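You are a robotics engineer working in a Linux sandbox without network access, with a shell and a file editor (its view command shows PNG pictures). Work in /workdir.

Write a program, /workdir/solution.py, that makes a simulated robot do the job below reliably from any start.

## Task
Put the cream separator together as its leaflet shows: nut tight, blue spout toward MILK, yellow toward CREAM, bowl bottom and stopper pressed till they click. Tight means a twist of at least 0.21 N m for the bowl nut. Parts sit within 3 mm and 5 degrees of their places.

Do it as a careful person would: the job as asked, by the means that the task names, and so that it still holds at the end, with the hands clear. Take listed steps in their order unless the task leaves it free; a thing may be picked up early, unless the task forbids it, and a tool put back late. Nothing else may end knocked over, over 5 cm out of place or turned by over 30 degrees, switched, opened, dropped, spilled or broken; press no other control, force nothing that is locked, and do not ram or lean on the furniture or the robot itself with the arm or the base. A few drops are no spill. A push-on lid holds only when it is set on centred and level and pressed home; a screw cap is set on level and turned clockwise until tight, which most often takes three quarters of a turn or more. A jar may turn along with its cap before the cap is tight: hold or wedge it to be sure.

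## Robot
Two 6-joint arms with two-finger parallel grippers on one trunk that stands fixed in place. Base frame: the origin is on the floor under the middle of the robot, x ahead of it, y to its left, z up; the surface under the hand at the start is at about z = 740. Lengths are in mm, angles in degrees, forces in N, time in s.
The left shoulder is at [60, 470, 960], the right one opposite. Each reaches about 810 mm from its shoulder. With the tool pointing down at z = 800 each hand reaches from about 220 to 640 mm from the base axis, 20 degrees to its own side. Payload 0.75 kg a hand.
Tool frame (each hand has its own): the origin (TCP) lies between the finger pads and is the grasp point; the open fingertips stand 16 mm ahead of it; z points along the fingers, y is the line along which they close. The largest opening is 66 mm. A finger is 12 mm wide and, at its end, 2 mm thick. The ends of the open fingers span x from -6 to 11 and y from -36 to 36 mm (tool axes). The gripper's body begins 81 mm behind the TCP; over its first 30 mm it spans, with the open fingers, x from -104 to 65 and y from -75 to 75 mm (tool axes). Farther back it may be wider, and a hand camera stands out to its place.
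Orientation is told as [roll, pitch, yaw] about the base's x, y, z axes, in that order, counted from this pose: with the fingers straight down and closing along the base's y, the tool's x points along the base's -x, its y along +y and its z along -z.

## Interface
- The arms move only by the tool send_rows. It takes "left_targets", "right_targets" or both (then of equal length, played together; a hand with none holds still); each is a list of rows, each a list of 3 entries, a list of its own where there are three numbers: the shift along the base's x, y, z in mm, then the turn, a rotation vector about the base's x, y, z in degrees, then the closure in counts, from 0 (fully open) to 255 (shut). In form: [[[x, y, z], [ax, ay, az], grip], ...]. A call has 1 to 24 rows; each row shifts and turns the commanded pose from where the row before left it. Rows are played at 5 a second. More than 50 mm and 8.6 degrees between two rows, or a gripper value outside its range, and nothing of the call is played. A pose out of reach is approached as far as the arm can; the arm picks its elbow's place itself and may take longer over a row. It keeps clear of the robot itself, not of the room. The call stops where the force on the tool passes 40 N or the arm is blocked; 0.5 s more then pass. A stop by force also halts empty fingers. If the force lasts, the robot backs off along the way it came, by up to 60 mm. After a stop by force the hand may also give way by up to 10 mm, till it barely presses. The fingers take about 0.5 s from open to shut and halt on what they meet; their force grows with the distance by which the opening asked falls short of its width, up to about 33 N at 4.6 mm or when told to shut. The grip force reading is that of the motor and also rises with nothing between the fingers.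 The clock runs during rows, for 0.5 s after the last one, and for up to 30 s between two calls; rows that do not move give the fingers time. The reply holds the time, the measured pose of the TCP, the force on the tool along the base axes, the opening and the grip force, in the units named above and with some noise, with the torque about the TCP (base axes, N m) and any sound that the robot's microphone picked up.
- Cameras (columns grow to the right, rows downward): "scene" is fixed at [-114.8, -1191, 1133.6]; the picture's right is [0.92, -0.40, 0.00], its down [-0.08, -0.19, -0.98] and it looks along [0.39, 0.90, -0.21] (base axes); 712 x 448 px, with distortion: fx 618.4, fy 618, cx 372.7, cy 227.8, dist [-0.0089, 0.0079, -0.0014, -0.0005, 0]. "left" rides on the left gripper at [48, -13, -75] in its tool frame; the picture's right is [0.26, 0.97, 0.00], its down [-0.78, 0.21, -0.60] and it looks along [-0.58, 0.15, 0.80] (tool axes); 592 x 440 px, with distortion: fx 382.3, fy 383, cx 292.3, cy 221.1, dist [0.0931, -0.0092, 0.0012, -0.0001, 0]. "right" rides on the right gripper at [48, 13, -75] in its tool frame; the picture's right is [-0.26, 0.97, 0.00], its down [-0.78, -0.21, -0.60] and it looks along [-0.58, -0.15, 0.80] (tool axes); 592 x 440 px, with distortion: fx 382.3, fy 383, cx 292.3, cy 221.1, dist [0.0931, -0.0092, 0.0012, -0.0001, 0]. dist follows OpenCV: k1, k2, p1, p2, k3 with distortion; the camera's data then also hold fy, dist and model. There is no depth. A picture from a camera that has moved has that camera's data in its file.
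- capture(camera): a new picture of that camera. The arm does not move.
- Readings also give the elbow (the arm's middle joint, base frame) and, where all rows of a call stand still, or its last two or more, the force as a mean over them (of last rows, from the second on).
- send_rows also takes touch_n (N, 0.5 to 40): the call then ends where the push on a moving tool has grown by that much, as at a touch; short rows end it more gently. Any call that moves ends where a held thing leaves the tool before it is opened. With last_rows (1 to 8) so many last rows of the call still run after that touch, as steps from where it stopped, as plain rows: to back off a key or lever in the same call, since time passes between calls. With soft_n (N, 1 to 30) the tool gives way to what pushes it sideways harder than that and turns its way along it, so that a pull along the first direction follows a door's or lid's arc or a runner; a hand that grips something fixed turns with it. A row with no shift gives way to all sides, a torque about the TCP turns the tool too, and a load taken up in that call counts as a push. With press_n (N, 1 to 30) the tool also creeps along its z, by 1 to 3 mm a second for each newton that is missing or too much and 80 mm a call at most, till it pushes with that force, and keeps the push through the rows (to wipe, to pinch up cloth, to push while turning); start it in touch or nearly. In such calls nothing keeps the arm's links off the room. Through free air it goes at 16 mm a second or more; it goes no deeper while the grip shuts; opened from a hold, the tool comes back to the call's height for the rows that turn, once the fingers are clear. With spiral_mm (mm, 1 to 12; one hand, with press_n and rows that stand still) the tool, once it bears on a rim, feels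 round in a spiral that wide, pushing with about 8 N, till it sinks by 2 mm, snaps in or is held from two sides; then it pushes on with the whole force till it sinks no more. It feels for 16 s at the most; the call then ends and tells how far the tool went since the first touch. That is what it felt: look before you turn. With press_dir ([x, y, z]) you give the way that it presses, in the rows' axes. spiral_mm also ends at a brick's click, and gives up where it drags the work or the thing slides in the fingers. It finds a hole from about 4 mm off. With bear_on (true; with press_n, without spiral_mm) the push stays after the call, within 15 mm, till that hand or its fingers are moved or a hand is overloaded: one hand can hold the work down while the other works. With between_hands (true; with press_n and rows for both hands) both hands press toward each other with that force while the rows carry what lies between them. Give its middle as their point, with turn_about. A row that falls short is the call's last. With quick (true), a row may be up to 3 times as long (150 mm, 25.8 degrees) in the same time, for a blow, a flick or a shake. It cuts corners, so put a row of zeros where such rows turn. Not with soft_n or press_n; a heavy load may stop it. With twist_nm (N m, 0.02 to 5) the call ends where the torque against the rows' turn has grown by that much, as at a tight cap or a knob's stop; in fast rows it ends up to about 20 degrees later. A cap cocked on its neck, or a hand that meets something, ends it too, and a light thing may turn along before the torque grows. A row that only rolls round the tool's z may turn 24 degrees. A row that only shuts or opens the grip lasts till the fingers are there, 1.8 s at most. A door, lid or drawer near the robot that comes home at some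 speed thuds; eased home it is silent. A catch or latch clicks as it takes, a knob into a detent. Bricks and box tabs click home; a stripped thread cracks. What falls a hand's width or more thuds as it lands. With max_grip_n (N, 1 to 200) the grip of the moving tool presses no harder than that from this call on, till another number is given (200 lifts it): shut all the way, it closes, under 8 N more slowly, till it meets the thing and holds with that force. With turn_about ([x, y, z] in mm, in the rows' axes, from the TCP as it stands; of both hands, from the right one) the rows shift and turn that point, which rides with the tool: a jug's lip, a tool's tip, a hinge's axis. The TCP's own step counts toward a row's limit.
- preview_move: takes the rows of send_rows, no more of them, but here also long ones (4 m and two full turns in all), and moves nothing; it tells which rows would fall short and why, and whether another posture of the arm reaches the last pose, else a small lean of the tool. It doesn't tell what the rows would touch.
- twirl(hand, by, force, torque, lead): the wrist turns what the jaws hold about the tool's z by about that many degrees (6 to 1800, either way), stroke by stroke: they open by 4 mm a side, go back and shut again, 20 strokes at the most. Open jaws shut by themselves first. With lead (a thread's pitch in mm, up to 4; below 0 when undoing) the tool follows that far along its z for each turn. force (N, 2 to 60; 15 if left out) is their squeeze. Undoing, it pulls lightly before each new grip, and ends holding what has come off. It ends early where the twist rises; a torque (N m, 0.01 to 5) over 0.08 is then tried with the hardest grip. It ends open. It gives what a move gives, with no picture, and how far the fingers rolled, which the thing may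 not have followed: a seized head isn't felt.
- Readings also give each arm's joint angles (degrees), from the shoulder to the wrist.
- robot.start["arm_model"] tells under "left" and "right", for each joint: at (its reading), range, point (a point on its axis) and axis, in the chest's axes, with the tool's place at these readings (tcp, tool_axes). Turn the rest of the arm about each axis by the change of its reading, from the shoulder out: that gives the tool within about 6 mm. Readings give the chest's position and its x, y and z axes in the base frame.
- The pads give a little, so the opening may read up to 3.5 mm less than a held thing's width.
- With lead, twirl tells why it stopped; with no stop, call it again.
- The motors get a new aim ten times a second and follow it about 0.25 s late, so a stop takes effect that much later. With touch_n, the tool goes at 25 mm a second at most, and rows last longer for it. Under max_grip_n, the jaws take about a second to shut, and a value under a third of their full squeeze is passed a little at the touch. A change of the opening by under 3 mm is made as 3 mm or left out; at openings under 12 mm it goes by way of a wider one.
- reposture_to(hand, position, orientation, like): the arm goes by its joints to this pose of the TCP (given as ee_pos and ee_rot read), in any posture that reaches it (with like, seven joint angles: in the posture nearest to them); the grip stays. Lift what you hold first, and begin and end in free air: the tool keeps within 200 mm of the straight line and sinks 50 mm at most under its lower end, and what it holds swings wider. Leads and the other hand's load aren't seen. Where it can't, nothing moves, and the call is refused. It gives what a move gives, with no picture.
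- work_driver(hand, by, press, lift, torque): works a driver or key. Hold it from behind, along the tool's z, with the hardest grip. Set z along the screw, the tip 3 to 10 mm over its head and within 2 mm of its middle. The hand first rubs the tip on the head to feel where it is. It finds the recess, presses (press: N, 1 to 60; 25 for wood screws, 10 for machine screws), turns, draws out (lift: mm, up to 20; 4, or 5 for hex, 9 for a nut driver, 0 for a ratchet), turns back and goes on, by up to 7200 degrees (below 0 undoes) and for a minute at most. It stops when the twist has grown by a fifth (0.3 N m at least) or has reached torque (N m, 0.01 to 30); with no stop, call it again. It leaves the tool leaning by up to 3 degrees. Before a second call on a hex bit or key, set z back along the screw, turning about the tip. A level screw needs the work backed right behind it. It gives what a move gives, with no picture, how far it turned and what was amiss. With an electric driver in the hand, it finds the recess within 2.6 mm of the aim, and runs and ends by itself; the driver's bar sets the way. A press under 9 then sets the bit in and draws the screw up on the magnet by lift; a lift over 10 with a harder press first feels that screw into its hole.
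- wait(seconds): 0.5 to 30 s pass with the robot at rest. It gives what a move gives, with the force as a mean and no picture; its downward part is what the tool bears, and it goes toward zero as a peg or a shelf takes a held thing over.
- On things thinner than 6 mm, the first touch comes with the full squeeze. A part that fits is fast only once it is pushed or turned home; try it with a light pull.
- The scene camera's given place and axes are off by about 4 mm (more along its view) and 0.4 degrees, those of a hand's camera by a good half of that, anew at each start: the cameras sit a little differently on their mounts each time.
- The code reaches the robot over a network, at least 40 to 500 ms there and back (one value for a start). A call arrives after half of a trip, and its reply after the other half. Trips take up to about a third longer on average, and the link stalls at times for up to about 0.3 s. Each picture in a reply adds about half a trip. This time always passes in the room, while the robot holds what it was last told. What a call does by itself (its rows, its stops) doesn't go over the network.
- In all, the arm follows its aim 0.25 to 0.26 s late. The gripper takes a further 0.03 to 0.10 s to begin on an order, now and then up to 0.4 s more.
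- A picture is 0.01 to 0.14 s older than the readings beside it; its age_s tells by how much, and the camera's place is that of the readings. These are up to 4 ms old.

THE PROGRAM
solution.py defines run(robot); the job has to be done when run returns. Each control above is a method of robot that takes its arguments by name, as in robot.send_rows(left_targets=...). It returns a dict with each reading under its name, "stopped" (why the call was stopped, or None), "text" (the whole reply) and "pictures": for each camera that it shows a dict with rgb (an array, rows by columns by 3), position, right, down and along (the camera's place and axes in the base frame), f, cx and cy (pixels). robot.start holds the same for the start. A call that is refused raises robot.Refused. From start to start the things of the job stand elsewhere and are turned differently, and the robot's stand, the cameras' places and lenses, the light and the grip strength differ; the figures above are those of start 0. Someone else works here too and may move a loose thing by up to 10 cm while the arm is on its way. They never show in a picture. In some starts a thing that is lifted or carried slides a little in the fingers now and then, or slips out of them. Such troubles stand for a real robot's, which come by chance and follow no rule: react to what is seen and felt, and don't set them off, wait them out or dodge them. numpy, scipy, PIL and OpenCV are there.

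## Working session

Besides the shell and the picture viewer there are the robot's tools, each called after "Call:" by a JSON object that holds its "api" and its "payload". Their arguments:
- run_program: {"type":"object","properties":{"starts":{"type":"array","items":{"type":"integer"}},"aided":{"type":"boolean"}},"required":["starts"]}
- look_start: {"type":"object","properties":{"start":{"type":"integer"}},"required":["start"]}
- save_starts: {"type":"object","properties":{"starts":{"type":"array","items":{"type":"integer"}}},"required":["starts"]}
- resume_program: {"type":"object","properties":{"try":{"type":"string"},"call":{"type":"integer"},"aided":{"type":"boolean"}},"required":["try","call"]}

Start 0 reads:
time_s: 0.0
left_ee_pos: [365.6, 201.9, 1041.0]
left_ee_rot: [0.6, 0.7, -0.2]
left_ft_force: [0.3, -0.8, 0.1]
left_wrist_torque: [-0.02, 0.0, -0.03]
left_opening: 66.0
left_grasp_force: 0.1
left_joint angles: [41.3, 9.8, 0.0, 81.1, 0.0, 90.1, 41.0]
left_elbow: [143.1, 398.0, 1244.9]
right_ee_pos: [341.5, -86.9, 1017.5]
right_ee_rot: [-0.8, 0.5, 0.3]
right_ft_force: [0.1, 0.0, 0.5]
right_wrist_torque: [-0.02, -0.01, 0.07]
right_opening: 66.0
right_grasp_force: 0.2
right_joint angles: [53.7, 24.5, 0.0, 63.7, 0.0, 92.7, 53.4]
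right_elbow: [165.8, -326.1, 1208.0]
chest position: [-0.2, -0.1, 960.0]
chest axes: [[1.0, 0.0, 0.0], [0.0, 1.0, 0.0], [0.0, 0.0, 1.0]]
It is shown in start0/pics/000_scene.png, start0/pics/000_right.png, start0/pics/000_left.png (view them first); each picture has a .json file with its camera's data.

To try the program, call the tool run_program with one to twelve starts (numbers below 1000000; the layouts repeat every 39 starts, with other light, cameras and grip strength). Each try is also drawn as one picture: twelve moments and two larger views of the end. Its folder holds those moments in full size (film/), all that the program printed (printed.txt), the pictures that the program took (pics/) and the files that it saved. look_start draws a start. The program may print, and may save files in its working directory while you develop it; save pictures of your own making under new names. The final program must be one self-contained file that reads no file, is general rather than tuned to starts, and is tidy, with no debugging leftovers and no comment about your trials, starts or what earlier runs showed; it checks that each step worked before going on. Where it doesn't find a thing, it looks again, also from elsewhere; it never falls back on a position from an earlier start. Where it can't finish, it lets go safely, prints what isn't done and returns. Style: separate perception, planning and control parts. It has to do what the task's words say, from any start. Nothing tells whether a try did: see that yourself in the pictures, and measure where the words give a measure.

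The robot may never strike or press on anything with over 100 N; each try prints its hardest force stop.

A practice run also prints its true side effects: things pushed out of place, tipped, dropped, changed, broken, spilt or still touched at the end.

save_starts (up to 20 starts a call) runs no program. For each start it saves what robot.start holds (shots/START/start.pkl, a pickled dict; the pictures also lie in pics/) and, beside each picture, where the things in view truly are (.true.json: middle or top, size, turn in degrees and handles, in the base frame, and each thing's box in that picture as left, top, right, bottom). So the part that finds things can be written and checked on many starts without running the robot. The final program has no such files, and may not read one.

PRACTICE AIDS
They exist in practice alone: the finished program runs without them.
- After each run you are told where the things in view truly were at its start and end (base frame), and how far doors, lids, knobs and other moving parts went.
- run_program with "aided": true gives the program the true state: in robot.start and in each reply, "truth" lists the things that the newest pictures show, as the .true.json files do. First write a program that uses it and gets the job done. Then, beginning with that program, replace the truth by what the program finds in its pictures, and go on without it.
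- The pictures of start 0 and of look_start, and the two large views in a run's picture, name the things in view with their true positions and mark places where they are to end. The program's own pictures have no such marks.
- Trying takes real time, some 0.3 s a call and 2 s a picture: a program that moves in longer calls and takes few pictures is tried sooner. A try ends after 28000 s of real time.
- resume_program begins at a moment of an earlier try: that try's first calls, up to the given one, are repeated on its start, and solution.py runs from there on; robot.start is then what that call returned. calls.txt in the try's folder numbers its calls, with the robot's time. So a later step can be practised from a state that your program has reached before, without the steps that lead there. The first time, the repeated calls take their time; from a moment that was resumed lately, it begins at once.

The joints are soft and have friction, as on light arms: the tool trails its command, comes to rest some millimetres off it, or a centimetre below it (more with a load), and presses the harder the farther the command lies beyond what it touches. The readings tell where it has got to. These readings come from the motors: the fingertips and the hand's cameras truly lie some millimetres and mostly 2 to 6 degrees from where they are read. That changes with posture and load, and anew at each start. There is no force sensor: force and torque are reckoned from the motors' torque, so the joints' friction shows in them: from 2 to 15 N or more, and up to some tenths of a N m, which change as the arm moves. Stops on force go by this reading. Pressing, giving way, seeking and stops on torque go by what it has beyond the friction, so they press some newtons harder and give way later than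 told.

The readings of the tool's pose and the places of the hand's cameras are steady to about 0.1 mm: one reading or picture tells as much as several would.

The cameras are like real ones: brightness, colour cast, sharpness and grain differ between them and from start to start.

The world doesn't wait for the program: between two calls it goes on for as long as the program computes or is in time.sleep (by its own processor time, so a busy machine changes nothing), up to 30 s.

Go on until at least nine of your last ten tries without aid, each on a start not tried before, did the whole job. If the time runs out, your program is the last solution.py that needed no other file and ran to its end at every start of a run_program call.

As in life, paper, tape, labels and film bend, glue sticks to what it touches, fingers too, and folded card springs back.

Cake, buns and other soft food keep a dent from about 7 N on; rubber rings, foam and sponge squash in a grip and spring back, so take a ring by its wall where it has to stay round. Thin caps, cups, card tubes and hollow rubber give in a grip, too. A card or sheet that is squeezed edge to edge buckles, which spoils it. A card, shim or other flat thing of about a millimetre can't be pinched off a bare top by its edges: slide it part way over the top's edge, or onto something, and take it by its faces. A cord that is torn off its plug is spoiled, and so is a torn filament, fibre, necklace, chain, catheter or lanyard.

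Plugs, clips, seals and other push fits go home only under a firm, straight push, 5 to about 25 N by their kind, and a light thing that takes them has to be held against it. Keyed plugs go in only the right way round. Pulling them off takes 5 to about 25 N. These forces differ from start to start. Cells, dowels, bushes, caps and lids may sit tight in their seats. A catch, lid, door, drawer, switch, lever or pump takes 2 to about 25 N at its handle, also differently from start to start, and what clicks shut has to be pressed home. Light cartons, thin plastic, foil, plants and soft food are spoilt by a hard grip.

```bash
cd /workdir; ls -laR . | head -50; nproc; free -g; python3 -V; pip list 2>/dev/null
```

```text
.:
total 16
drwxr-xr-x  4 agent agent 4096 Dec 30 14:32 .
drwxr-xr-x 22 root  root  4096 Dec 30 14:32 ..
drwxr-xr-x  2 agent agent 4096 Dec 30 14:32 pics
drwxr-xr-x  3 agent agent 4096 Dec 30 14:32 start0

./pics:
total 8
drwxr-xr-x 2 agent agent 4096 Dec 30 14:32 .
drwxr-xr-x 4 agent agent 4096 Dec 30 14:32 ..

./start0:
total 12
drwxr-xr-x 3 agent agent 4096 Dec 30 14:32 .
drwxr-xr-x 4 agent agent 4096 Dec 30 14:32 ..
drwxr-xr-x 2 agent agent 4096 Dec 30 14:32 pics

./start0/pics:
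total 1216
drwxr-xr-x 2 agent agent   4096 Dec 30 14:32 .
drwxr-xr-x 3 agent agent   4096 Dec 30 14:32 ..
-rw-r--r-- 1 agent agent    275 Jan  1  1970 000_left.json
-rw-r--r-- 1 agent agent 365085 Jan  1  1970 000_left.png
-rw-r--r-- 1 agent agent    276 Jan  1  1970 000_right.json
-rw-r--r-- 1 agent agent 331026 Jan  1  1970 000_right.png
-rw-r--r-- 1 agent agent    277 Jan  1  1970 000_scene.json
-rw-r--r-- 1 agent agent 520844 Jan  1  1970 000_scene.png
2
               total        used        free      shared  buff/cache   available
Mem:               3           0           3           0           0           3
Swap:              0           0           0
Python 3.13.15
```

View /workdir/start0/pics/000_scene.png

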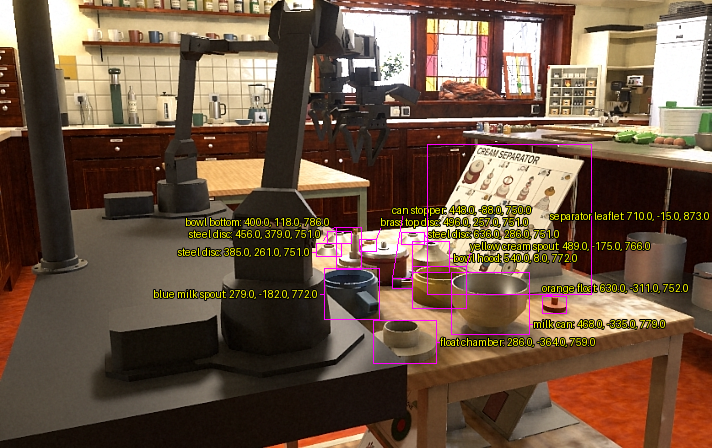

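View /workdir/start0/pics/000_right.png

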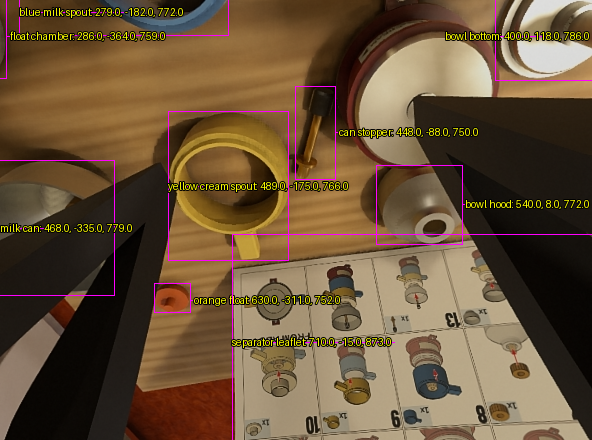

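View /workdir/start0/pics/000_left.png

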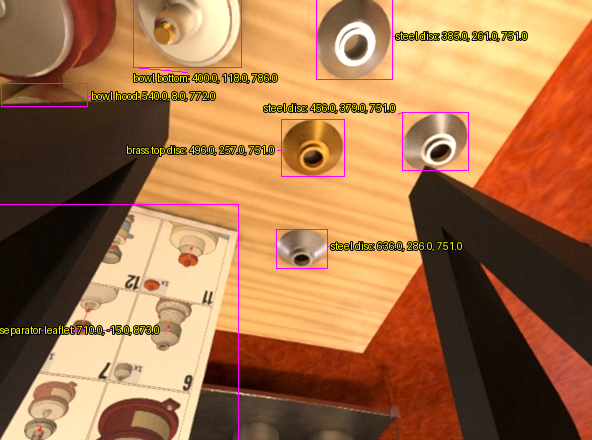

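Call:
{"api": "save_starts", "payload": {"starts": [0,1,2,3,4,5,6,7,8,9,10,11,12,13,14,15,16,17,18,19]}}

```text
shots/0: start.pkl, pics/000_scene.true.json, pics/000_right.true.json, pics/000_left.true.json
shots/1: start.pkl, pics/000_scene.true.json, pics/000_right.true.json, pics/000_left.true.json
shots/2: start.pkl, pics/000_scene.true.json, pics/000_right.true.json, pics/000_left.true.json
shots/3: start.pkl, pics/000_scene.true.json, pics/000_right.true.json, pics/000_left.true.json
shots/4: start.pkl, pics/000_scene.true.json, pics/000_right.true.json, pics/000_left.true.json
shots/5: start.pkl, pics/000_scene.true.json, pics/000_right.true.json, pics/000_left.true.json
shots/6: start.pkl, pics/000_scene.true.json, pics/000_right.true.json, pics/000_left.true.json
shots/7: start.pkl, pics/000_scene.true.json, pics/000_right.true.json, pics/000_left.true.json
shots/8: start.pkl, pics/000_scene.true.json, pics/000_right.true.json, pics/000_left.true.json
shots/9: start.pkl, pics/000_scene.true.json, pics/000_right.true.json, pics/000_left.true.json
shots/10: start.pkl, pics/000_scene.true.json, pics/000_right.true.json, pics/000_left.true.json
shots/11: start.pkl, pics/000_scene.true.json, pics/000_right.true.json, pics/000_left.true.json
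shots/12: start.pkl, pics/000_scene.true.json, pics/000_right.true.json, pics/000_left.true.json
shots/13: start.pkl, pics/000_scene.true.json, pics/000_right.true.json, pics/000_left.true.json
shots/14: start.pkl, pics/000_scene.true.json, pics/000_right.true.json, pics/000_left.true.json
shots/15: start.pkl, pics/000_scene.true.json, pics/000_right.true.json, pics/000_left.true.json
shots/16: start.pkl, pics/000_scene.true.json, pics/000_right.true.json, pics/000_left.true.json
shots/17: start.pkl, pics/000_scene.true.json, pics/000_right.true.json, pics/000_left.true.json
shots/18: start.pkl, pics/000_scene.true.json, pics/000_right.true.json, pics/000_left.true.json
shots/19: start.pkl, pics/000_scene.true.json, pics/000_right.true.json, pics/000_left.true.json
```

```bash
cd /workdir; cat shots/0/pics/*.true.json; python3 -c "
import pickle
d=pickle.load(open('shots/0/start.pkl','rb'))
for k,v in d.items():
    if k=='pictures':
        for c,p in v.items(): print(c,{a:(b if a!='rgb' else b.shape) for a,b in p.items()})
    else: print(k,repr(v))
"; python3 -c "
import importlib.metadata as m
print([ (d.name,d.version) for d in m.distributions()])"
```

```text
{"time_s": 0.0, "things": [{"name": "steel disc", "centre": [456.0, 379.0, 751.0], "size": [66.0, 66.0, 22.0], "yaw": 152.0, "tilt": 0, "foot_top_z": [740.0, 762.0], "box": [402, 112, 468, 170]}, {"name": "steel disc", "centre": [385.0, 261.0, 751.0], "size": [66.0, 66.0, 22.0], "yaw": -90.0, "tilt": 0, "foot_top_z": [740.0, 762.0], "box": [316, -2, 392, 79]}, {"name": "steel disc", "centre": [636.0, 286.0, 751.0], "size": [66.0, 66.0, 22.0], "yaw": 32.0, "tilt": 0, "foot_top_z": [740.0, 762.0], "box": [276, 229, 327, 268]}, {"name": "brass top disc", "centre": [496.0, 257.0, 751.0], "size": [66.0, 66.0, 22.0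], "yaw": 28.0, "tilt": 0, "foot_top_z": [740.0, 762.0], "box": [281, 119, 344, 176]}, {"name": "bowl hood", "centre": [540.0, 8.0, 772.0], "size": [84.0, 84.0, 65.0], "yaw": -6.0, "tilt": 0, "foot_top_z": [740.0, 805.0], "box": [1, 83, 87, 106]}, {"name": "blue milk spout", "centre": [279.0, -182.0, 772.0], "size": [159.0, 110.0, 65.0], "yaw": 94.0, "tilt": 0, "foot_top_z": [740.0, 805.0]}, {"name": "yellow cream spout", "centre": [489.0, -175.0, 766.0], "size": [159.0, 110.0, 53.0], "yaw": -7.0, "tilt": 0, "foot_top_z": [740.0, 793.0]}, {"name": "float chamber", "centre": [286.0, -364.0, 759.0], "size": [110.0, 110.0, 39.0], "yaw": -61.0, "tilt": 0, "foot_top_z": [740.0, 779.0]}, {"name": "orange float", "centre": [630.0, -311.0, 752.0], "size": [44.0, 44.0, 24.0], "yaw": -43.0, "tilt": 0, "foot_top_z": [740.0, 764.0]}, {"name": "milk can", "centre": [468.0, -335.0, 779.0], "size": [130.0, 130.0, 78.0], "yaw": -80.0, "tilt": 0, "foot_top_z": [740.0, 818.0]}, {"name": "bowl bottom", "centre": [400.0, 118.0, 786.0], "size": [86.0, 86.0, 92.0], "yaw": -177.0, "tilt": 0, "foot_top_z": [740.0, 832.0], "box": [133, -4, 241, 67]}, {"name": "can stopper", "centre": [448.0, -88.0, 750.0], "size": [22.0, 22.0, 88.0], "yaw": -121.0, "tilt": 91, "foot_top_z": [737.0, 764.0]}, {"name": "separator leaflet", "centre": [710.0, -15.0, 873.0], "size": [420.0, 193.0, 265.0], "yaw": -93.0, "tilt": 0, "foot_top_z": [740.0, 1005.0], "box": [-8, 204, 238, 454]}]}{"time_s": 0.0, "things": [{"name": "steel disc", "centre": [456.0, 379.0, 751.0], "size": [66.0, 66.0, 22.0], "yaw": 152.0, "tilt": 0, "foot_top_z": [740.0, 762.0]}, {"name": "steel disc", "centre": [385.0, 261.0, 751.0], "size": [66.0, 66.0, 22.0], "yaw": -90.0, "tilt": 0, "foot_top_z": [740.0, 762.0]}, {"name": "steel disc", "centre":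 [636.0, 286.0, 751.0], "size": [66.0, 66.0, 22.0], "yaw": 32.0, "tilt": 0, "foot_top_z": [740.0, 762.0]}, {"name": "brass top disc", "centre": [496.0, 257.0, 751.0], "size": [66.0, 66.0, 22.0], "yaw": 28.0, "tilt": 0, "foot_top_z": [740.0, 762.0]}, {"name": "bowl hood", "centre": [540.0, 8.0, 772.0], "size": [84.0, 84.0, 65.0], "yaw": -6.0, "tilt": 0, "foot_top_z": [740.0, 805.0], "box": [376, 165, 462, 244]}, {"name": "blue milk spout", "centre": [279.0, -182.0, 772.0], "size": [159.0, 110.0, 65.0], "yaw": 94.0, "tilt": 0, "foot_top_z": [740.0, 805.0], "box": [19, -9, 228, 35]}, {"name": "yellow cream spout", "centre": [489.0, -175.0, 766.0], "size": [159.0, 110.0, 53.0], "yaw": -7.0, "tilt": 0, "foot_top_z": [740.0, 793.0], "box": [168, 111, 288, 260]}, {"name": "float chamber", "centre": [286.0, -364.0, 759.0], "size": [110.0, 110.0, 39.0], "yaw": -61.0, "tilt": 0, "foot_top_z": [740.0, 779.0], "box": [-17, -11, 6, 78]}, {"name": "orange float", "centre": [630.0, -311.0, 752.0], "size": [44.0, 44.0, 24.0], "yaw": -43.0, "tilt": 0, "foot_top_z": [740.0, 764.0], "box": [154, 283, 190, 312]}, {"name": "milk can", "centre": [468.0, -335.0, 779.0], "size": [130.0, 130.0, 78.0], "yaw": -80.0, "tilt": 0, "foot_top_z": [740.0, 818.0], "box": [-11, 160, 114, 295]}, {"name": "bowl bottom", "centre": [400.0, 118.0, 786.0], "size": [86.0, 86.0, 92.0], "yaw": -177.0, "tilt": 0, "foot_top_z": [740.0, 832.0], "box": [495, -11, 601, 80]}, {"name": "can stopper", "centre": [448.0, -88.0, 750.0], "size": [22.0, 22.0, 88.0], "yaw": -121.0, "tilt": 91, "foot_top_z": [737.0, 764.0], "box": [295, 86, 335, 179]}, {"name": "separator leaflet", "centre": [710.0, -15.0, 873.0], "size": [420.0, 193.0, 265.0], "yaw": -93.0, "tilt": 0, "foot_top_z": [740.0, 1005.0], "box": [232, 234, 602, 454]}]}{"time_s":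 0.0, "things": [{"name": "steel disc", "centre": [456.0, 379.0, 751.0], "size": [66.0, 66.0, 22.0], "yaw": 152.0, "tilt": 0, "foot_top_z": [740.0, 762.0], "box": [327, 231, 351, 243]}, {"name": "steel disc", "centre": [385.0, 261.0, 751.0], "size": [66.0, 66.0, 22.0], "yaw": -90.0, "tilt": 0, "foot_top_z": [740.0, 762.0], "box": [316, 243, 341, 256]}, {"name": "steel disc", "centre": [636.0, 286.0, 751.0], "size": [66.0, 66.0, 22.0], "yaw": 32.0, "tilt": 0, "foot_top_z": [740.0, 762.0], "box": [401, 232, 424, 244]}, {"name": "brass top disc", "centre": [496.0, 257.0, 751.0], "size": [66.0, 66.0, 22.0], "yaw": 28.0, "tilt": 0, "foot_top_z": [740.0, 762.0], "box": [359, 239, 376, 251]}, {"name": "bowl hood", "centre": [540.0, 8.0, 772.0], "size": [84.0, 84.0, 65.0], "yaw": -6.0, "tilt": 0, "foot_top_z": [740.0, 805.0], "box": [412, 241, 449, 272]}, {"name": "blue milk spout", "centre": [279.0, -182.0, 772.0], "size": [159.0, 110.0, 65.0], "yaw": 94.0, "tilt": 0, "foot_top_z": [740.0, 805.0], "box": [324, 268, 379, 319]}, {"name": "yellow cream spout", "centre": [489.0, -175.0, 766.0], "size": [159.0, 110.0, 53.0], "yaw": -7.0, "tilt": 0, "foot_top_z": [740.0, 793.0], "box": [412, 266, 466, 308]}, {"name": "float chamber", "centre": [286.0, -364.0, 759.0], "size": [110.0, 110.0, 39.0], "yaw": -61.0, "tilt": 0, "foot_top_z": [740.0, 779.0], "box": [373, 320, 436, 363]}, {"name": "orange float", "centre": [630.0, -311.0, 752.0], "size": [44.0, 44.0, 24.0], "yaw": -43.0, "tilt": 0, "foot_top_z": [740.0, 764.0], "box": [542, 296, 566, 313]}, {"name": "milk can", "centre": [468.0, -335.0, 779.0], "size": [130.0, 130.0, 78.0], "yaw": -80.0, "tilt": 0, "foot_top_z": [740.0, 818.0], "box": [451, 272, 529, 334]}, {"name": "bowl bottom", "centre": [400.0, 118.0, 786.0], "size": [86.0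, 86.0, 92.0], "yaw": -177.0, "tilt": 0, "foot_top_z": [740.0, 832.0], "box": [336, 227, 361, 269]}, {"name": "can stopper", "centre": [448.0, -88.0, 750.0], "size": [22.0, 22.0, 88.0], "yaw": -121.0, "tilt": 91, "foot_top_z": [737.0, 764.0], "box": [392, 278, 412, 288]}, {"name": "separator leaflet", "centre": [710.0, -15.0, 873.0], "size": [420.0, 193.0, 265.0], "yaw": -93.0, "tilt": 0, "foot_top_z": [740.0, 1005.0], "box": [427, 144, 591, 294]}]}stopped None
text 'time_s: 0.0\nleft_ee_pos: [365.6, 201.9, 1041.0]\nleft_ee_rot: [0.6, 0.7, -0.2]\nleft_ft_force: [0.3, -0.8, 0.1]\nleft_wrist_torque: [-0.02, 0.0, -0.03]\nleft_opening: 66.0\nleft_grasp_force: 0.1\nleft_joint angles: [41.3, 9.8, 0.0, 81.1, 0.0, 90.1, 41.0]\nleft_elbow: [143.1, 398.0, 1244.9]\nright_ee_pos: [341.5, -86.9, 1017.5]\nright_ee_rot: [-0.8, 0.5, 0.3]\nright_ft_force: [0.1, 0.0, 0.5]\nright_wrist_torque: [-0.02, -0.01, 0.07]\nright_opening: 66.0\nright_grasp_force: 0.2\nright_joint angles: [53.7, 24.5, 0.0, 63.7, 0.0, 92.7, 53.4]\nright_elbow: [165.8, -326.1, 1208.0]\nchest position: [-0.2, -0.1, 960.0]\nchest axes: [[1.0, 0.0, 0.0], [0.0, 1.0, 0.0], [0.0, 0.0, 1.0]]'
time_s 0.0
left_ee_pos [365.6, 201.9, 1041.0]
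left_ee_rot [0.6, 0.7, -0.2]
left_ft_force [0.3, -0.8, 0.1]
left_wrist_torque [-0.02, 0.0, -0.03]
left_opening 66.0
left_grasp_force 0.1
left_joint angles [41.3, 9.8, 0.0, 81.1, 0.0, 90.1, 41.0]
left_elbow [143.1, 398.0, 1244.9]
right_ee_pos [341.5, -86.9, 1017.5]
right_ee_rot [-0.8, 0.5, 0.3]
right_ft_force [0.1, 0.0, 0.5]
right_wrist_torque [-0.02, -0.01, 0.07]
right_opening 66.0
right_grasp_force 0.2
right_joint angles [53.7, 24.5, 0.0, 63.7, 0.0, 92.7, 53.4]
right_elbow [165.8, -326.1, 1208.0]
chest position [-0.2, -0.1, 960.0]
chest axes [[1.0, 0.0, 0.0], [0.0, 1.0, 0.0], [0.0, 0.0, 1.0]]
scene {'position': array([ -114.8, -1191. ,  1133.6]), 'right': array([ 0.918 , -0.3966,  0.    ]), 'down': array([-0.0838, -0.194 , -0.9774]), 'along': array([ 0.3877,  0.8972, -0.2114]), 'f': 618.4, 'cx': 372.7, 'cy': 227.8, 'fy': 618.0, 'dist': array([-0.0089,  0.0079, -0.0014, -0.0005,  0.    ]), 'model': 'radial', 'age_s': 0.033, 'rgb': (448, 712, 3)}
right {'position': array([ 293.3,  -72.7, 1092.8]), 'right': array([ 0.2503,  0.9681, -0.0144]), 'down': array([ 0.7823, -0.1935,  0.592 ]), 'along': array([ 0.5704, -0.1594, -0.8057]), 'f': 382.3, 'cx': 292.3, 'cy': 221.1, 'fy': 383.0, 'dist': array([ 0.0931, -0.0092,  0.0012, -0.0001,  0.    ]), 'model': 'radial', 'age_s': 0.047, 'rgb': (440, 592, 3)}
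left {'position': array([ 318.6,  188.5, 1117.5]), 'right': array([-0.2539,  0.9671,  0.0145]), 'down': array([0.7832, 0.1968, 0.5898]), 'along': array([ 0.5676,  0.1612, -0.8074]), 'f': 382.3, 'cx': 292.3, 'cy': 221.1, 'fy': 383.0, 'dist': array([ 0.0931, -0.0092,  0.0012, -0.0001,  0.    ]), 'model': 'radial', 'age_s': 0.038, 'rgb': (440, 592, 3)}
arm_model {'left': {'at': [41.25, 9.8, 0.0, 81.1, 0.02, 90.08, 41.0], 'range': [[-175.0, 175.0], [-104.0, 70.0], [0.0, 0.0], [2.0, 178.0], [-175.0, 175.0], [-105.0, 126.0], [-175.0, 175.0]], 'point': [[60.0, 470.0, -48.0], [60.0, 470.0, 0.0], [60.0, 470.0, 0.0], [142.5, 397.6, 285.5], [292.9, 265.8, 282.3], [368.0, 199.8, 280.8], [366.7, 201.0, 176.1]], 'axis': [[0.0, 0.0, -1.0], [0.6594, 0.7518, 0.0], [0.0, 0.0, 0.0], [0.6594, 0.7518, 0.0], [-0.7517, 0.6593, 0.0157], [0.6594, 0.7518, -0.0003], [0.013, -0.011, 0.9999]], 'slides': [False, False, False, False, False, False, False], 'tcp': [365.5, 202.0, 81.1], 'tool_axes': [[-0.9999, 0.0035, 0.0123], [0.0036, 0.9999, 0.0109], [-0.0122, 0.011, -0.9999]]}, 'right': {'at': [53.69, 24.54, 0.0, 63.74, 0.0, 92.68, 53.38], 'range': [[-175.0, 175.0], [-104.0, 70.0], [0.0, 0.0], [2.0, 178.0], [-175.0, 175.0], [-105.0, 126.0], [-175.0, 175.0]], 'point': [[60.0, -470.0, -48.1], [60.0, -470.0, 0.0], [60.0, -470.0, 0.0], [165.9, -326.0, 248.2], [284.2, -164.9, 254.2], [343.4, -84.3, 257.2], [342.4, -85.7, 152.4]], 'axis': [[0.0, 0.0, 1.0], [-0.8058, 0.5922, 0.0], [0.0, 0.0, 0.0], [-0.8058, 0.5922, 0.0], [0.5919, 0.8054, 0.03], [-0.8058, 0.5922, 0.0001], [-0.0099, -0.0134, -0.9999]], 'slides': [False, False, False, False, False, False, False], 'tcp': [341.5, -87.0, 57.5], 'tool_axes': [[-0.9999, -0.0046, 0.0092], [-0.0047, 0.9999, -0.0134], [-0.0091, -0.0134, -0.9999]]}}
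[('opencv-python-headless', '4.12.0.88'), ('PyOpenGL', '3.1.10'), ('scipy', '1.16.1'), ('pillow', '12.3.0'), ('fsspec', '2024.12.0'), ('numpy', '2.3.5'), ('absl-py', '2.2.2'), ('glfw', '2.10.0'), ('mujoco', '3.10.0'), ('etils', '1.12.0'), ('typing_extensions', '4.15.0'), ('importlib_resources', '6.4.4'), ('zipp', '3.21.0')]
```

Call:
{"api": "look_start", "payload": {"start": 1}}

```text
time_s: 0.0
left_ee_pos: [307.1, 175.3, 1074.7]
left_ee_rot: [0.6, 0.6, -0.1]
left_ft_force: [1.0, -0.3, -0.9]
left_wrist_torque: [0.0, -0.01, -0.01]
left_opening: 65.9
left_grasp_force: 0.1
left_joint angles: [50.0, 5.6, 0.0, 80.3, 0.1, 95.0, 49.8]
left_elbow: [116.9, 402.2, 1252.9]
right_ee_pos: [335.8, -106.4, 985.5]
right_ee_rot: [-0.6, 0.5, 0.3]
right_ft_force: [0.1, 0.2, -0.3]
right_wrist_torque: [-0.01, -0.03, -0.04]
right_opening: 65.9
right_grasp_force: 0.1
right_joint angles: [52.8, 20.6, 0.0, 76.1, 0.0, 84.1, 52.5]
right_elbow: [156.9, -342.0, 1220.1]
chest position: [-0.0, 0.0, 959.8]
chest axes: [[1.0, -0.0002, 0.0], [0.0002, 1.0, 0.0], [0.0, 0.0, 1.0]]
pictures: runs/002_start1/pics/000_scene.png, runs/002_start1/pics/000_right.png, runs/002_start1/pics/000_left.png
```

View /workdir/runs/002_start1/pics/000_scene.png

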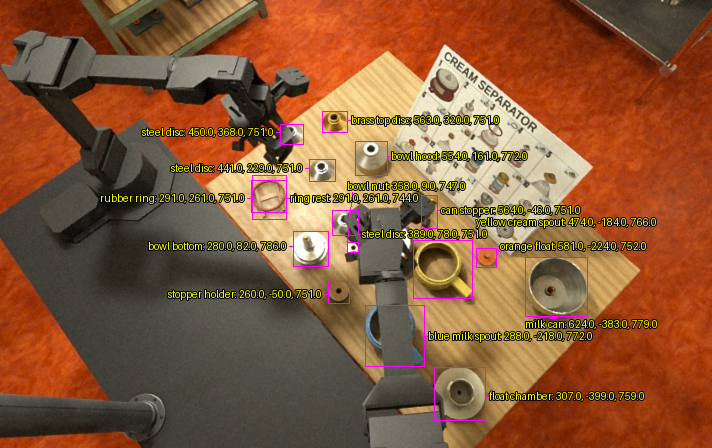

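```bash
cd /workdir; python3 -c "
import pickle,numpy as np,cv2
rows=[]
for s in range(8):
    d=pickle.load(open(f'shots/{s}/start.pkl','rb'))
    p=d['pictures']
    rows.append(np.hstack([p['scene']['rgb'][:440],p['left']['rgb'][::-1,::-1],p['right']['rgb'][::-1,::-1]]))
cv2.imwrite('pics/a.png',np.vstack(rows[:4])[:,:,::-1])
cv2.imwrite('pics/b.png',np.vstack(rows[4:])[:,:,::-1])
"
```

```text
(no output)
```

View /workdir/pics/a.png

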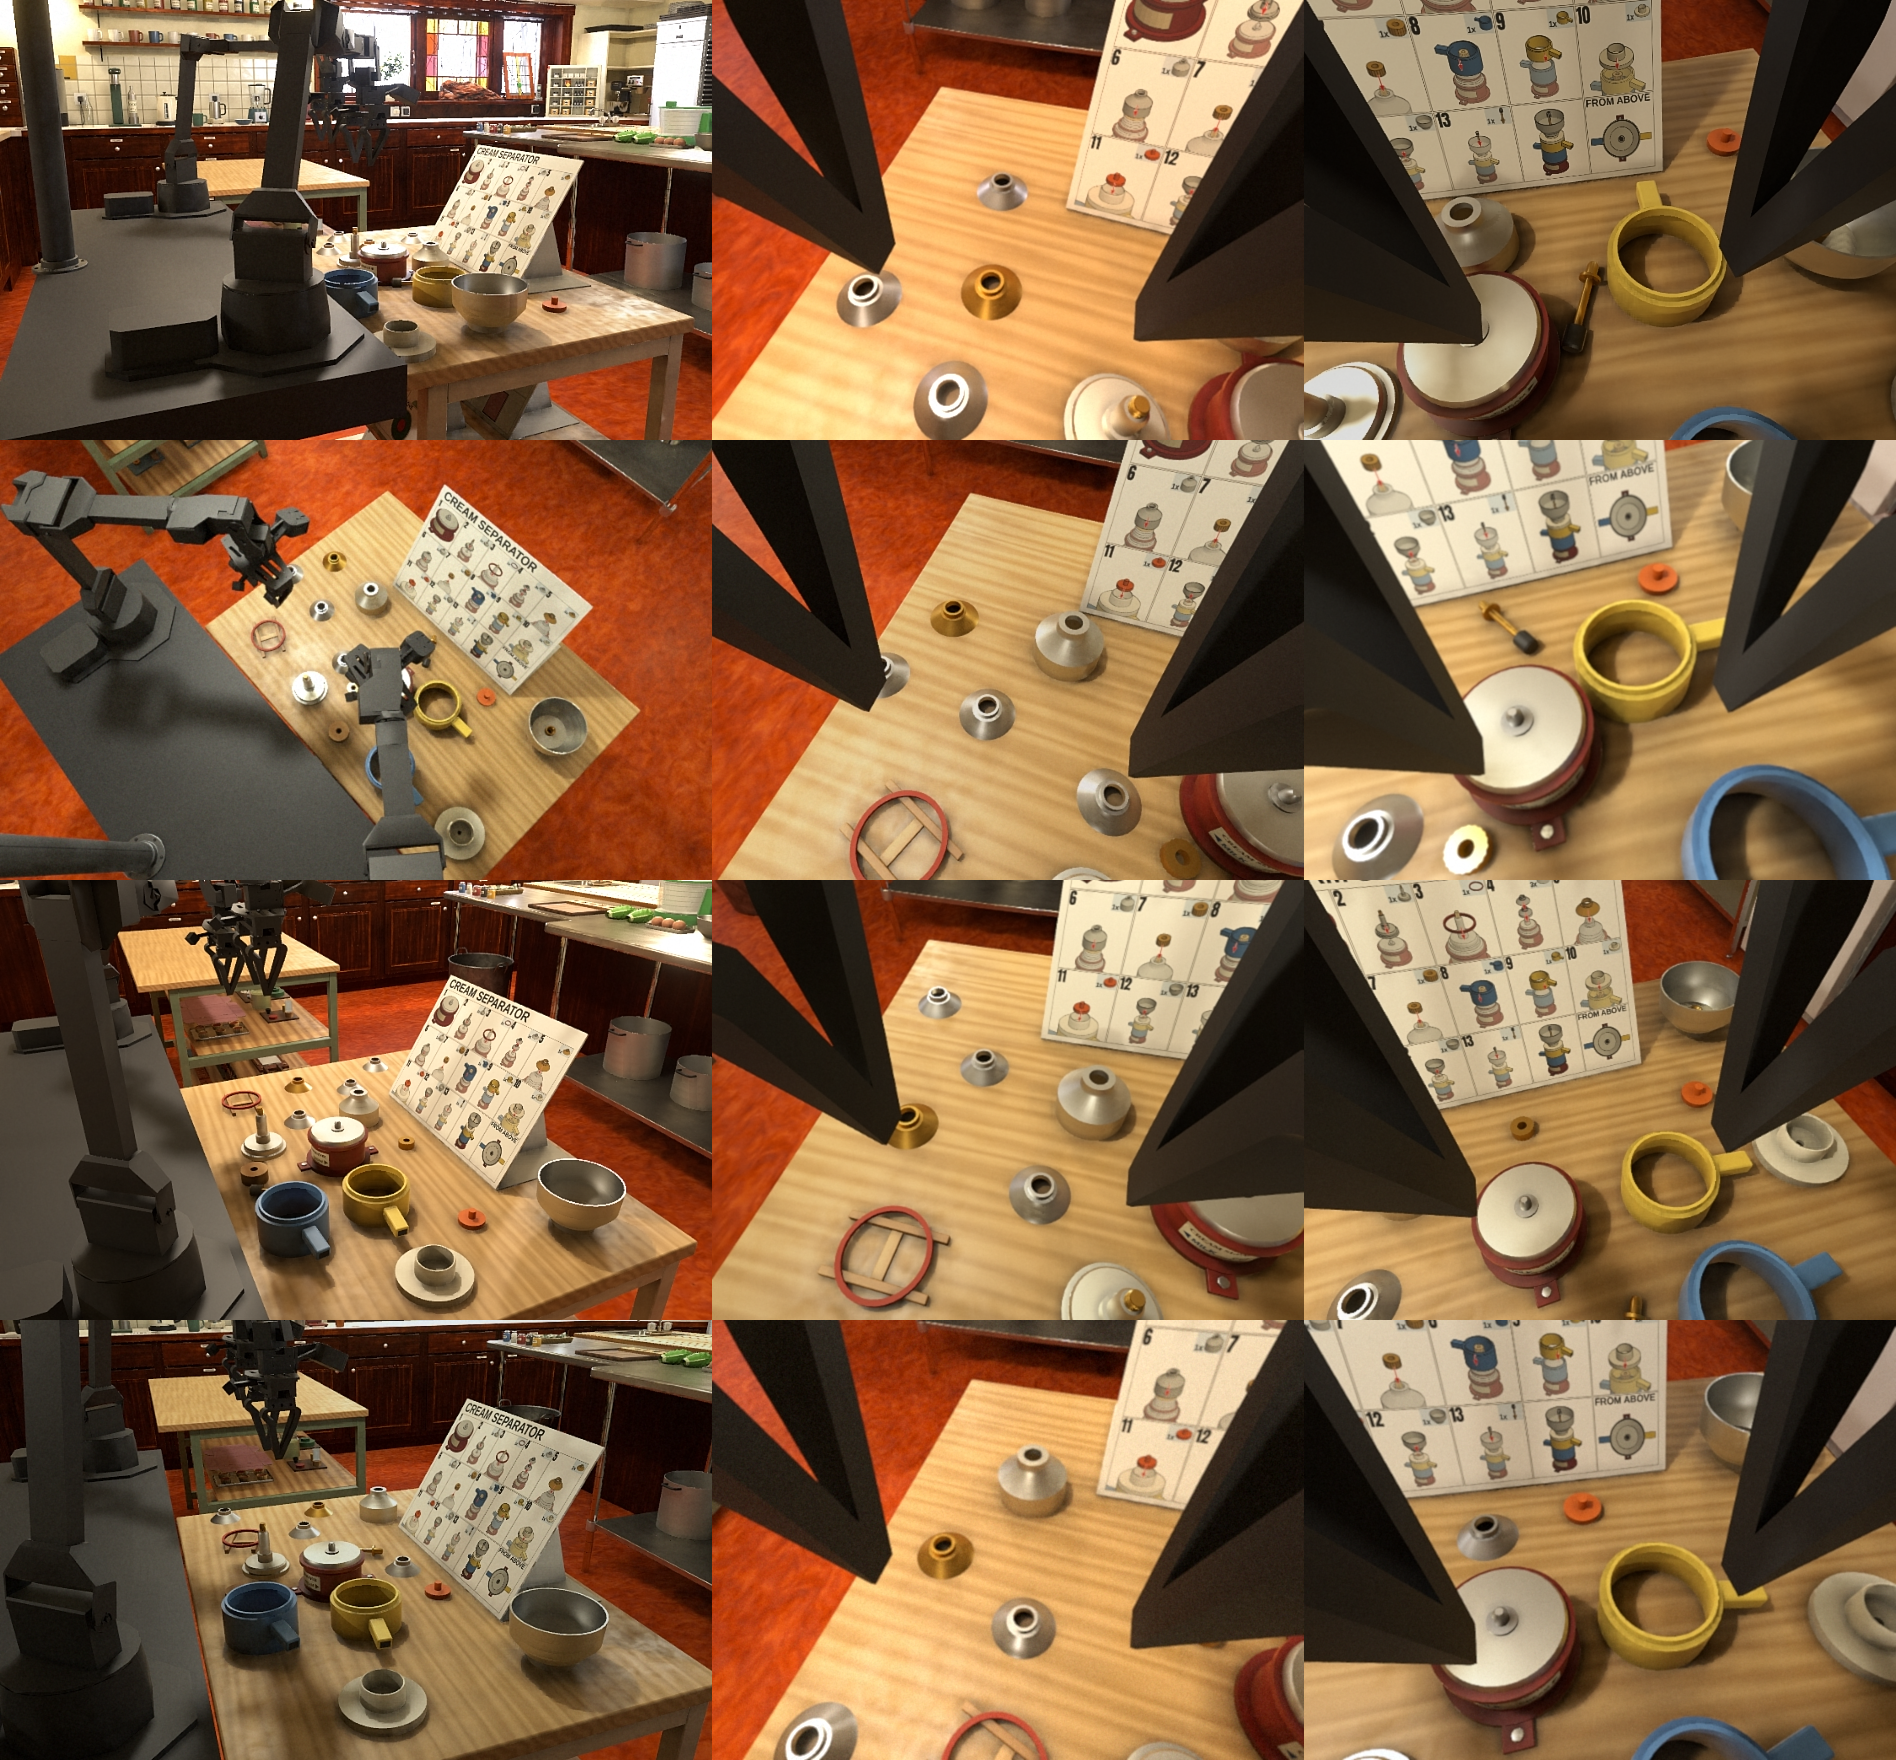

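Call:
{"api": "save_starts", "payload": {"starts": [20,21,22,23,24,25,26,27,28,29,30,31,32,33,34,35,36,37,38]}}

```text
shots/20: start.pkl, pics/000_scene.true.json, pics/000_right.true.json, pics/000_left.true.json
shots/21: start.pkl, pics/000_scene.true.json, pics/000_right.true.json, pics/000_left.true.json
shots/22: start.pkl, pics/000_scene.true.json, pics/000_right.true.json, pics/000_left.true.json
shots/23: start.pkl, pics/000_scene.true.json, pics/000_right.true.json, pics/000_left.true.json
shots/24: start.pkl, pics/000_scene.true.json, pics/000_right.true.json, pics/000_left.true.json
shots/25: start.pkl, pics/000_scene.true.json, pics/000_right.true.json, pics/000_left.true.json
shots/26: start.pkl, pics/000_scene.true.json, pics/000_right.true.json, pics/000_left.true.json
shots/27: start.pkl, pics/000_scene.true.json, pics/000_right.true.json, pics/000_left.true.json
shots/28: start.pkl, pics/000_scene.true.json, pics/000_right.true.json, pics/000_left.true.json
shots/29: start.pkl, pics/000_scene.true.json, pics/000_right.true.json, pics/000_left.true.json
shots/30: start.pkl, pics/000_scene.true.json, pics/000_right.true.json, pics/000_left.true.json
shots/31: start.pkl, pics/000_scene.true.json, pics/000_right.true.json, pics/000_left.true.json
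shots/32: start.pkl, pics/000_scene.true.json, pics/000_right.true.json, pics/000_left.true.json
shots/33: start.pkl, pics/000_scene.true.json, pics/000_right.true.json, pics/000_left.true.json
shots/34: start.pkl, pics/000_scene.true.json, pics/000_right.true.json, pics/000_left.true.json
shots/35: start.pkl, pics/000_scene.true.json, pics/000_right.true.json, pics/000_left.true.json
shots/36: start.pkl, pics/000_scene.true.json, pics/000_right.true.json, pics/000_left.true.json
shots/37: start.pkl, pics/000_scene.true.json, pics/000_right.true.json, pics/000_left.true.json
shots/38: start.pkl, pics/000_scene.true.json, pics/000_right.true.json, pics/000_left.true.json
```

```bash
cd /workdir; python3 -c "
import json,collections,pickle,numpy as np
T=collections.defaultdict(list)
for s in range(39):
    d=json.load(open(f'shots/{s}/pics/000_scene.true.json'))
    for t in d['things']: T[t['name']].append((s,t))
for n,l in T.items():
    c=np.array([t['centre'] for s,t in l]); y=np.array([t['yaw'] for s,t in l])
    print(n,len(l),set(tuple(t['size']) for s,t in l),c.min(0),c.max(0),y.min(),y.max(),set(t['tilt'] for s,t in l), set(k for s,t in l for k in t)-{'name','centre','size','yaw','tilt','foot_top_z','box'})
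for s in range(39):
    d=pickle.load(open(f'shots/{s}/start.pkl','rb'))
    p=d['pictures']['scene']
    print(s,p['position'],p['along'],p['f'],p['rgb'].shape,d['pictures']['left']['f'],d['pictures']['left']['rgb'].shape,d['left_ee_pos'],d['right_ee_pos'])
"
```

```text
steel disc 117 {(66.0, 66.0, 22.0)} [ 256. -256.  751.] [726. 379. 751.] -175.0 175.0 {0} set()
brass top disc 39 {(66.0, 66.0, 22.0)} [ 277. -119.  751.] [704. 368. 751.] -173.0 180.0 {0} set()
bowl hood 39 {(84.0, 84.0, 65.0)} [ 400. -193.  772.] [694. 271. 772.] -179.0 170.0 {0} set()
blue milk spout 39 {(159.0, 110.0, 65.0)} [ 257. -459.  772.] [ 362. -135.  772.] 77.0 105.0 {0} set()
yellow cream spout 39 {(159.0, 110.0, 53.0)} [ 391. -470.  766.] [ 591. -171.  766.] -176.0 179.0 {0} set()
float chamber 39 {(110.0, 110.0, 39.0)} [ 270. -631.  759.] [ 500. -307.  759.] -170.0 177.0 {0} set()
orange float 39 {(44.0, 44.0, 24.0)} [ 341. -444.  752.] [680.  60. 752.] -157.0 163.0 {0} set()
milk can 39 {(130.0, 130.0, 78.0)} [ 466. -651.  779.] [ 722. -335.  779.] -176.0 176.0 {0} set()
bowl bottom 39 {(86.0, 86.0, 92.0)} [ 253. -191.  786.] [524. 201. 786.] -177.0 176.0 {0} set()
can stopper 39 {(22.0, 22.0, 88.0)} [ 242. -431.  750.] [613.  99. 754.] -176.0 173.0 {91, 84} set()
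separator leaflet 1 {(420.0, 193.0, 265.0)} [710. -15. 873.] [710. -15. 873.] -93.0 -93.0 {0} set()
rubber ring 38 {(87.0, 87.0, 5.0)} [249. -30. 751.] [360. 289. 751.] -123.0 -63.0 {0} set()
bowl nut 38 {(32.0, 32.0, 14.0)} [ 287. -178.  747.] [665. 327. 747.] -180.0 151.0 {0} set()
stopper holder 37 {(48.0, 48.0, 22.0)} [ 260. -300.  751.] [310.   0. 751.] -90.0 -90.0 {0} set()
ring rest 38 {(104.0, 60.0, 9.0)} [249. -30. 744.] [360. 289. 744.] -123.0 -63.0 {0} set()
0 [ -114.8 -1191.   1133.6] [ 0.3877  0.8972 -0.2114] 618.4 (448, 712, 3) 382.3 (440, 592, 3) [365.6, 201.9, 1041.0] [341.5, -86.9, 1017.5]
1 [ 139.8 -318.6 1889.1] [ 0.2389  0.2617 -0.9351] 493.9 (448, 712, 3) 382.3 (440, 592, 3) [307.1, 175.3, 1074.7] [335.8, -106.4, 985.5]
2 [   82.1 -1031.6  1326.4] [ 0.374   0.81   -0.4517] 579.8 (448, 712, 3) 382.3 (440, 592, 3) [286.2, 34.9, 1051.1] [295.2, -195.0, 1107.1]
3 [  157.8 -1031.1  1236.9] [ 0.3131  0.8582 -0.4068] 615.6 (448, 712, 3) 382.3 (440, 592, 3) [328.2, 130.6, 1036.9] [321.1, -146.3, 1013.5]
4 [  149.6 -1018.6  1193. ] [ 0.3073  0.885  -0.3497] 597.1 (448, 712, 3) 382.3 (440, 592, 3) [279.2, 71.2, 1069.3] [411.6, -286.4, 1040.4]
5 [ 150.5  867.8 1233.2] [ 0.2706 -0.8674 -0.4175] 535.4 (448, 712, 3) 382.3 (440, 592, 3) [277.2, 80.6, 1067.4] [356.1, -217.8, 1059.4]
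6 [  15.4 1071.1 1245.6] [ 0.2879 -0.9125 -0.2907] 618.4 (448, 712, 3) 382.3 (440, 592, 3) [266.5, 112.4, 1088.3] [329.9, -124.0, 984.8]
7 [   4.6 -977.7 1317.2] [ 0.4272  0.7856 -0.4475] 606.2 (448, 712, 3) 382.3 (440, 592, 3) [342.3, 85.2, 1040.5] [295.1, -194.7, 1089.2]
8 [  32.1 1220.  1141. ] [ 0.2831 -0.9338 -0.2187] 618.4 (448, 712, 3) 382.3 (440, 592, 3) [367.0, 198.6, 1011.0] [340.0, -94.6, 1014.6]
9 [  68.  -960.2 1306.4] [ 0.3283  0.81   -0.4859] 599.7 (448, 712, 3) 382.3 (440, 592, 3) [336.4, 105.6, 1013.2] [316.2, -156.5, 1023.5]
10 [ 134.6 -997.7 1330. ] [ 0.3576  0.8022 -0.4781] 603.6 (448, 712, 3) 382.3 (440, 592, 3) [339.4, 95.4, 1032.7] [314.5, -160.9, 1088.9]
11 [  -11.4 -1357.1  1391.5] [ 0.296   0.8592 -0.4173] 618.4 (448, 712, 3) 382.3 (440, 592, 3) [349.0, 49.6, 1028.6] [362.8, -343.2, 1099.3]
12 [-301.5  497.5 1297.4] [ 0.6607 -0.6038 -0.446 ] 598.1 (448, 712, 3) 382.3 (440, 592, 3) [336.0, 105.6, 1021.3] [350.6, -225.4, 1044.0]
13 [ 102.3  859.4 1117.3] [ 0.3791 -0.8783 -0.2915] 559.3 (448, 712, 3) 382.3 (440, 592, 3) [319.2, 270.5, 1115.4] [287.0, -25.4, 1056.2]
14 [-286.7  488.  1242.8] [ 0.7084 -0.5776 -0.4057] 578.6 (448, 712, 3) 382.3 (440, 592, 3) [328.7, 129.3, 1057.0] [385.1, -158.9, 984.7]
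15 [   82.5 -1049.1  1218. ] [ 0.3669  0.8528 -0.3716] 585.7 (448, 712, 3) 382.3 (440, 592, 3) [330.3, 124.6, 985.0] [318.3, -152.1, 1061.5]
16 [  127.4 -1136.5  1196.8] [ 0.333   0.8697 -0.3644] 573.8 (448, 712, 3) 382.3 (440, 592, 3) [351.9, 12.2, 983.4] [358.8, -368.6, 1034.4]
17 [  -44.4 -1020.3  1303.2] [ 0.4984  0.7459 -0.4418] 561.0 (448, 712, 3) 382.3 (440, 592, 3) [346.3, 62.6, 984.3] [346.1, -233.7, 1053.3]
18 [-125.1 -830.6 1441.8] [ 0.4956  0.6582 -0.5667] 559.7 (448, 712, 3) 382.3 (440, 592, 3) [311.1, 168.1, 1072.9] [280.2, -69.3, 1062.7]
19 [-242.2  530.6 1237. ] [ 0.6029 -0.7068 -0.3701] 618.4 (448, 712, 3) 382.3 (440, 592, 3) [348.2, 50.7, 983.7] [381.0, -310.0, 1048.5]
20 [-252.4  392.3 1262.8] [ 0.678  -0.6107 -0.4091] 613.3 (448, 712, 3) 382.3 (440, 592, 3) [286.7, -21.9, 983.4] [314.4, -410.1, 1107.2]
21 [  142.  -1115.6  1265.4] [ 0.3478  0.8393 -0.4178] 598.5 (448, 712, 3) 382.3 (440, 592, 3) [344.4, 71.2, 983.8] [442.8, -335.4, 1042.8]
22 [  96.1 1116.  1258.5] [ 0.2472 -0.9076 -0.3393] 618.4 (448, 712, 3) 382.3 (440, 592, 3) [339.0, 95.4, 985.0] [426.4, -254.7, 1008.4]
23 [  112.4 -1012.2  1151.1] [ 0.3714  0.8712 -0.3211] 567.4 (448, 712, 3) 382.3 (440, 592, 3) [328.3, 130.1, 1042.8] [295.2, -194.9, 1114.4]
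24 [ 175.2  871.7 1159.3] [ 0.2731 -0.9028 -0.3322] 608.9 (448, 712, 3) 382.3 (440, 592, 3) [356.8, 217.2, 1030.7] [332.6, -114.8, 985.0]
25 [  44.4 -977.7 1328. ] [ 0.4716  0.7329 -0.4904] 574.5 (448, 712, 3) 382.3 (440, 592, 3) [333.2, 116.1, 1015.4] [318.7, -151.5, 1060.3]
26 [  68.8 1100.9 1183.1] [ 0.3126 -0.918  -0.244 ] 618.4 (448, 712, 3) 382.3 (440, 592, 3) [265.8, 113.7, 1074.8] [306.2, -176.4, 1106.2]
27 [ 215.7  868.4 1201.4] [ 0.1821 -0.8959 -0.4052] 576.4 (448, 712, 3) 382.3 (440, 592, 3) [319.1, 151.1, 1031.3] [341.4, -85.7, 984.1]
28 [  38.2 -979.1 1327.1] [ 0.3701  0.7972 -0.477 ] 582.4 (448, 712, 3) 382.3 (440, 592, 3) [373.4, 185.5, 985.8] [281.4, -62.1, 1060.1]
29 [   63.4 -1001.6  1277.8] [ 0.3559  0.8269 -0.4355] 579.2 (448, 712, 3) 382.3 (440, 592, 3) [266.8, 111.3, 1071.4] [304.9, -178.9, 1083.4]
30 [ 190.5  796.3 1226.2] [ 0.2262 -0.8862 -0.4043] 553.8 (448, 712, 3) 382.3 (440, 592, 3) [278.3, 77.9, 1060.2] [306.9, -175.2, 1081.5]
31 [  138.7 -1009.4  1305.3] [ 0.3537  0.8173 -0.4549] 601.1 (448, 712, 3) 382.3 (440, 592, 3) [345.6, 71.5, 1035.1] [311.6, -166.2, 1112.0]
32 [ -51.7 -892.2 1329.3] [ 0.494   0.6924 -0.5259] 560.2 (448, 712, 3) 382.3 (440, 592, 3) [330.0, 124.5, 1021.5] [323.0, -143.2, 1041.3]
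33 [ 196.4  722.7 1305.5] [ 0.1178 -0.8421 -0.5262] 529.1 (448, 712, 3) 382.3 (440, 592, 3) [287.2, 18.4, 1050.4] [348.6, -230.7, 1067.7]
34 [  -31.8 -1358.4  1268.1] [ 0.3709  0.8802 -0.2962] 618.4 (448, 712, 3) 382.3 (440, 592, 3) [276.9, 81.3, 1066.6] [322.3, -144.8, 1030.2]
35 [ 120.8  793.8 1261.9] [ 0.1863 -0.8723 -0.452 ] 525.3 (448, 712, 3) 382.3 (440, 592, 3) [268.4, 106.8, 1078.9] [304.4, -179.3, 1069.5]
36 [  111.7 -1032.3  1258.7] [ 0.3298  0.8468 -0.4172] 591.8 (448, 712, 3) 382.3 (440, 592, 3) [269.8, 105.2, 1066.6] [260.3, -124.7, 1090.5]
37 [  106.7 -1059.   1083.4] [ 0.3714  0.8916 -0.2592] 618.4 (448, 712, 3) 382.3 (440, 592, 3) [270.0, 104.5, 1066.5] [365.9, -199.9, 1007.1]
38 [ 120.3  794.3 1286.6] [ 0.228  -0.8528 -0.4699] 559.6 (448, 712, 3) 382.3 (440, 592, 3) [341.6, 86.0, 1007.9] [309.3, -170.8, 1114.3]
```

```bash
cd /workdir; cat > solution.py <<'EOF'
import numpy as np, pickle
from scipy.spatial.transform import Rotation as Rot
R0=np.diag([-1.,1,-1])
def rmat(e): return Rot.from_euler('xyz',e,degrees=True).as_matrix()@R0
def run(robot):
    st=robot.start
    cmd={h:[np.array(st[h+'_ee_pos']),rmat(st[h+'_ee_rot'])] for h in('left','right')}
    log=[]
    def move(h,p,e,g=0):
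        p=np.array(p,float);R=rmat(e)
        d=p-cmd[h][0]; rv=Rot.from_matrix(R@cmd[h][1].T).as_rotvec(degrees=True)
        n=int(max(1,np.ceil(np.linalg.norm(d)/30),np.ceil(np.linalg.norm(rv)/6)))
        rows=[[list(d/n),list(rv/n),g]]*n
        r=robot.send_rows(**{h+'_targets':rows})
        cmd[h]=[p,R]
        print(h,p,e); print(r['text']); print(r.keys(), r['pictures'].keys())
        return r
    def cap(c):
        r=robot.capture(camera=c); log.append(r); print(r['text'])
    move('left',[300,400,1050],[0,0,0])
    move('right',[420,-20,1000],[0,-25,15]); cap('right')
    move('right',[560,100,1020],[0,-25,15]); cap('right')
    move('right',[560,-10,1020],[0,-25,15]); cap('right')
    move('right',[560,-130,1020],[0,-25,15]); cap('right')
    move('right',[540,-130,900],[0,-25,15]); cap('right')
    move('right',[540,-10,900],[0,-25,15]); cap('right')
    move('right',[540,100,900],[0,-25,15]); cap('right')
    move('right',[400,0,1000],[0,20,15]); cap('right')
    move('right',[330,0,900],[0,0,15]); cap('right')
    move('right',[280,0,850],[0,0,15]); cap('right')
    cap('scene')
    pickle.dump(log,open('log.pkl','wb'))
EOF
```

```text
(no output)
```

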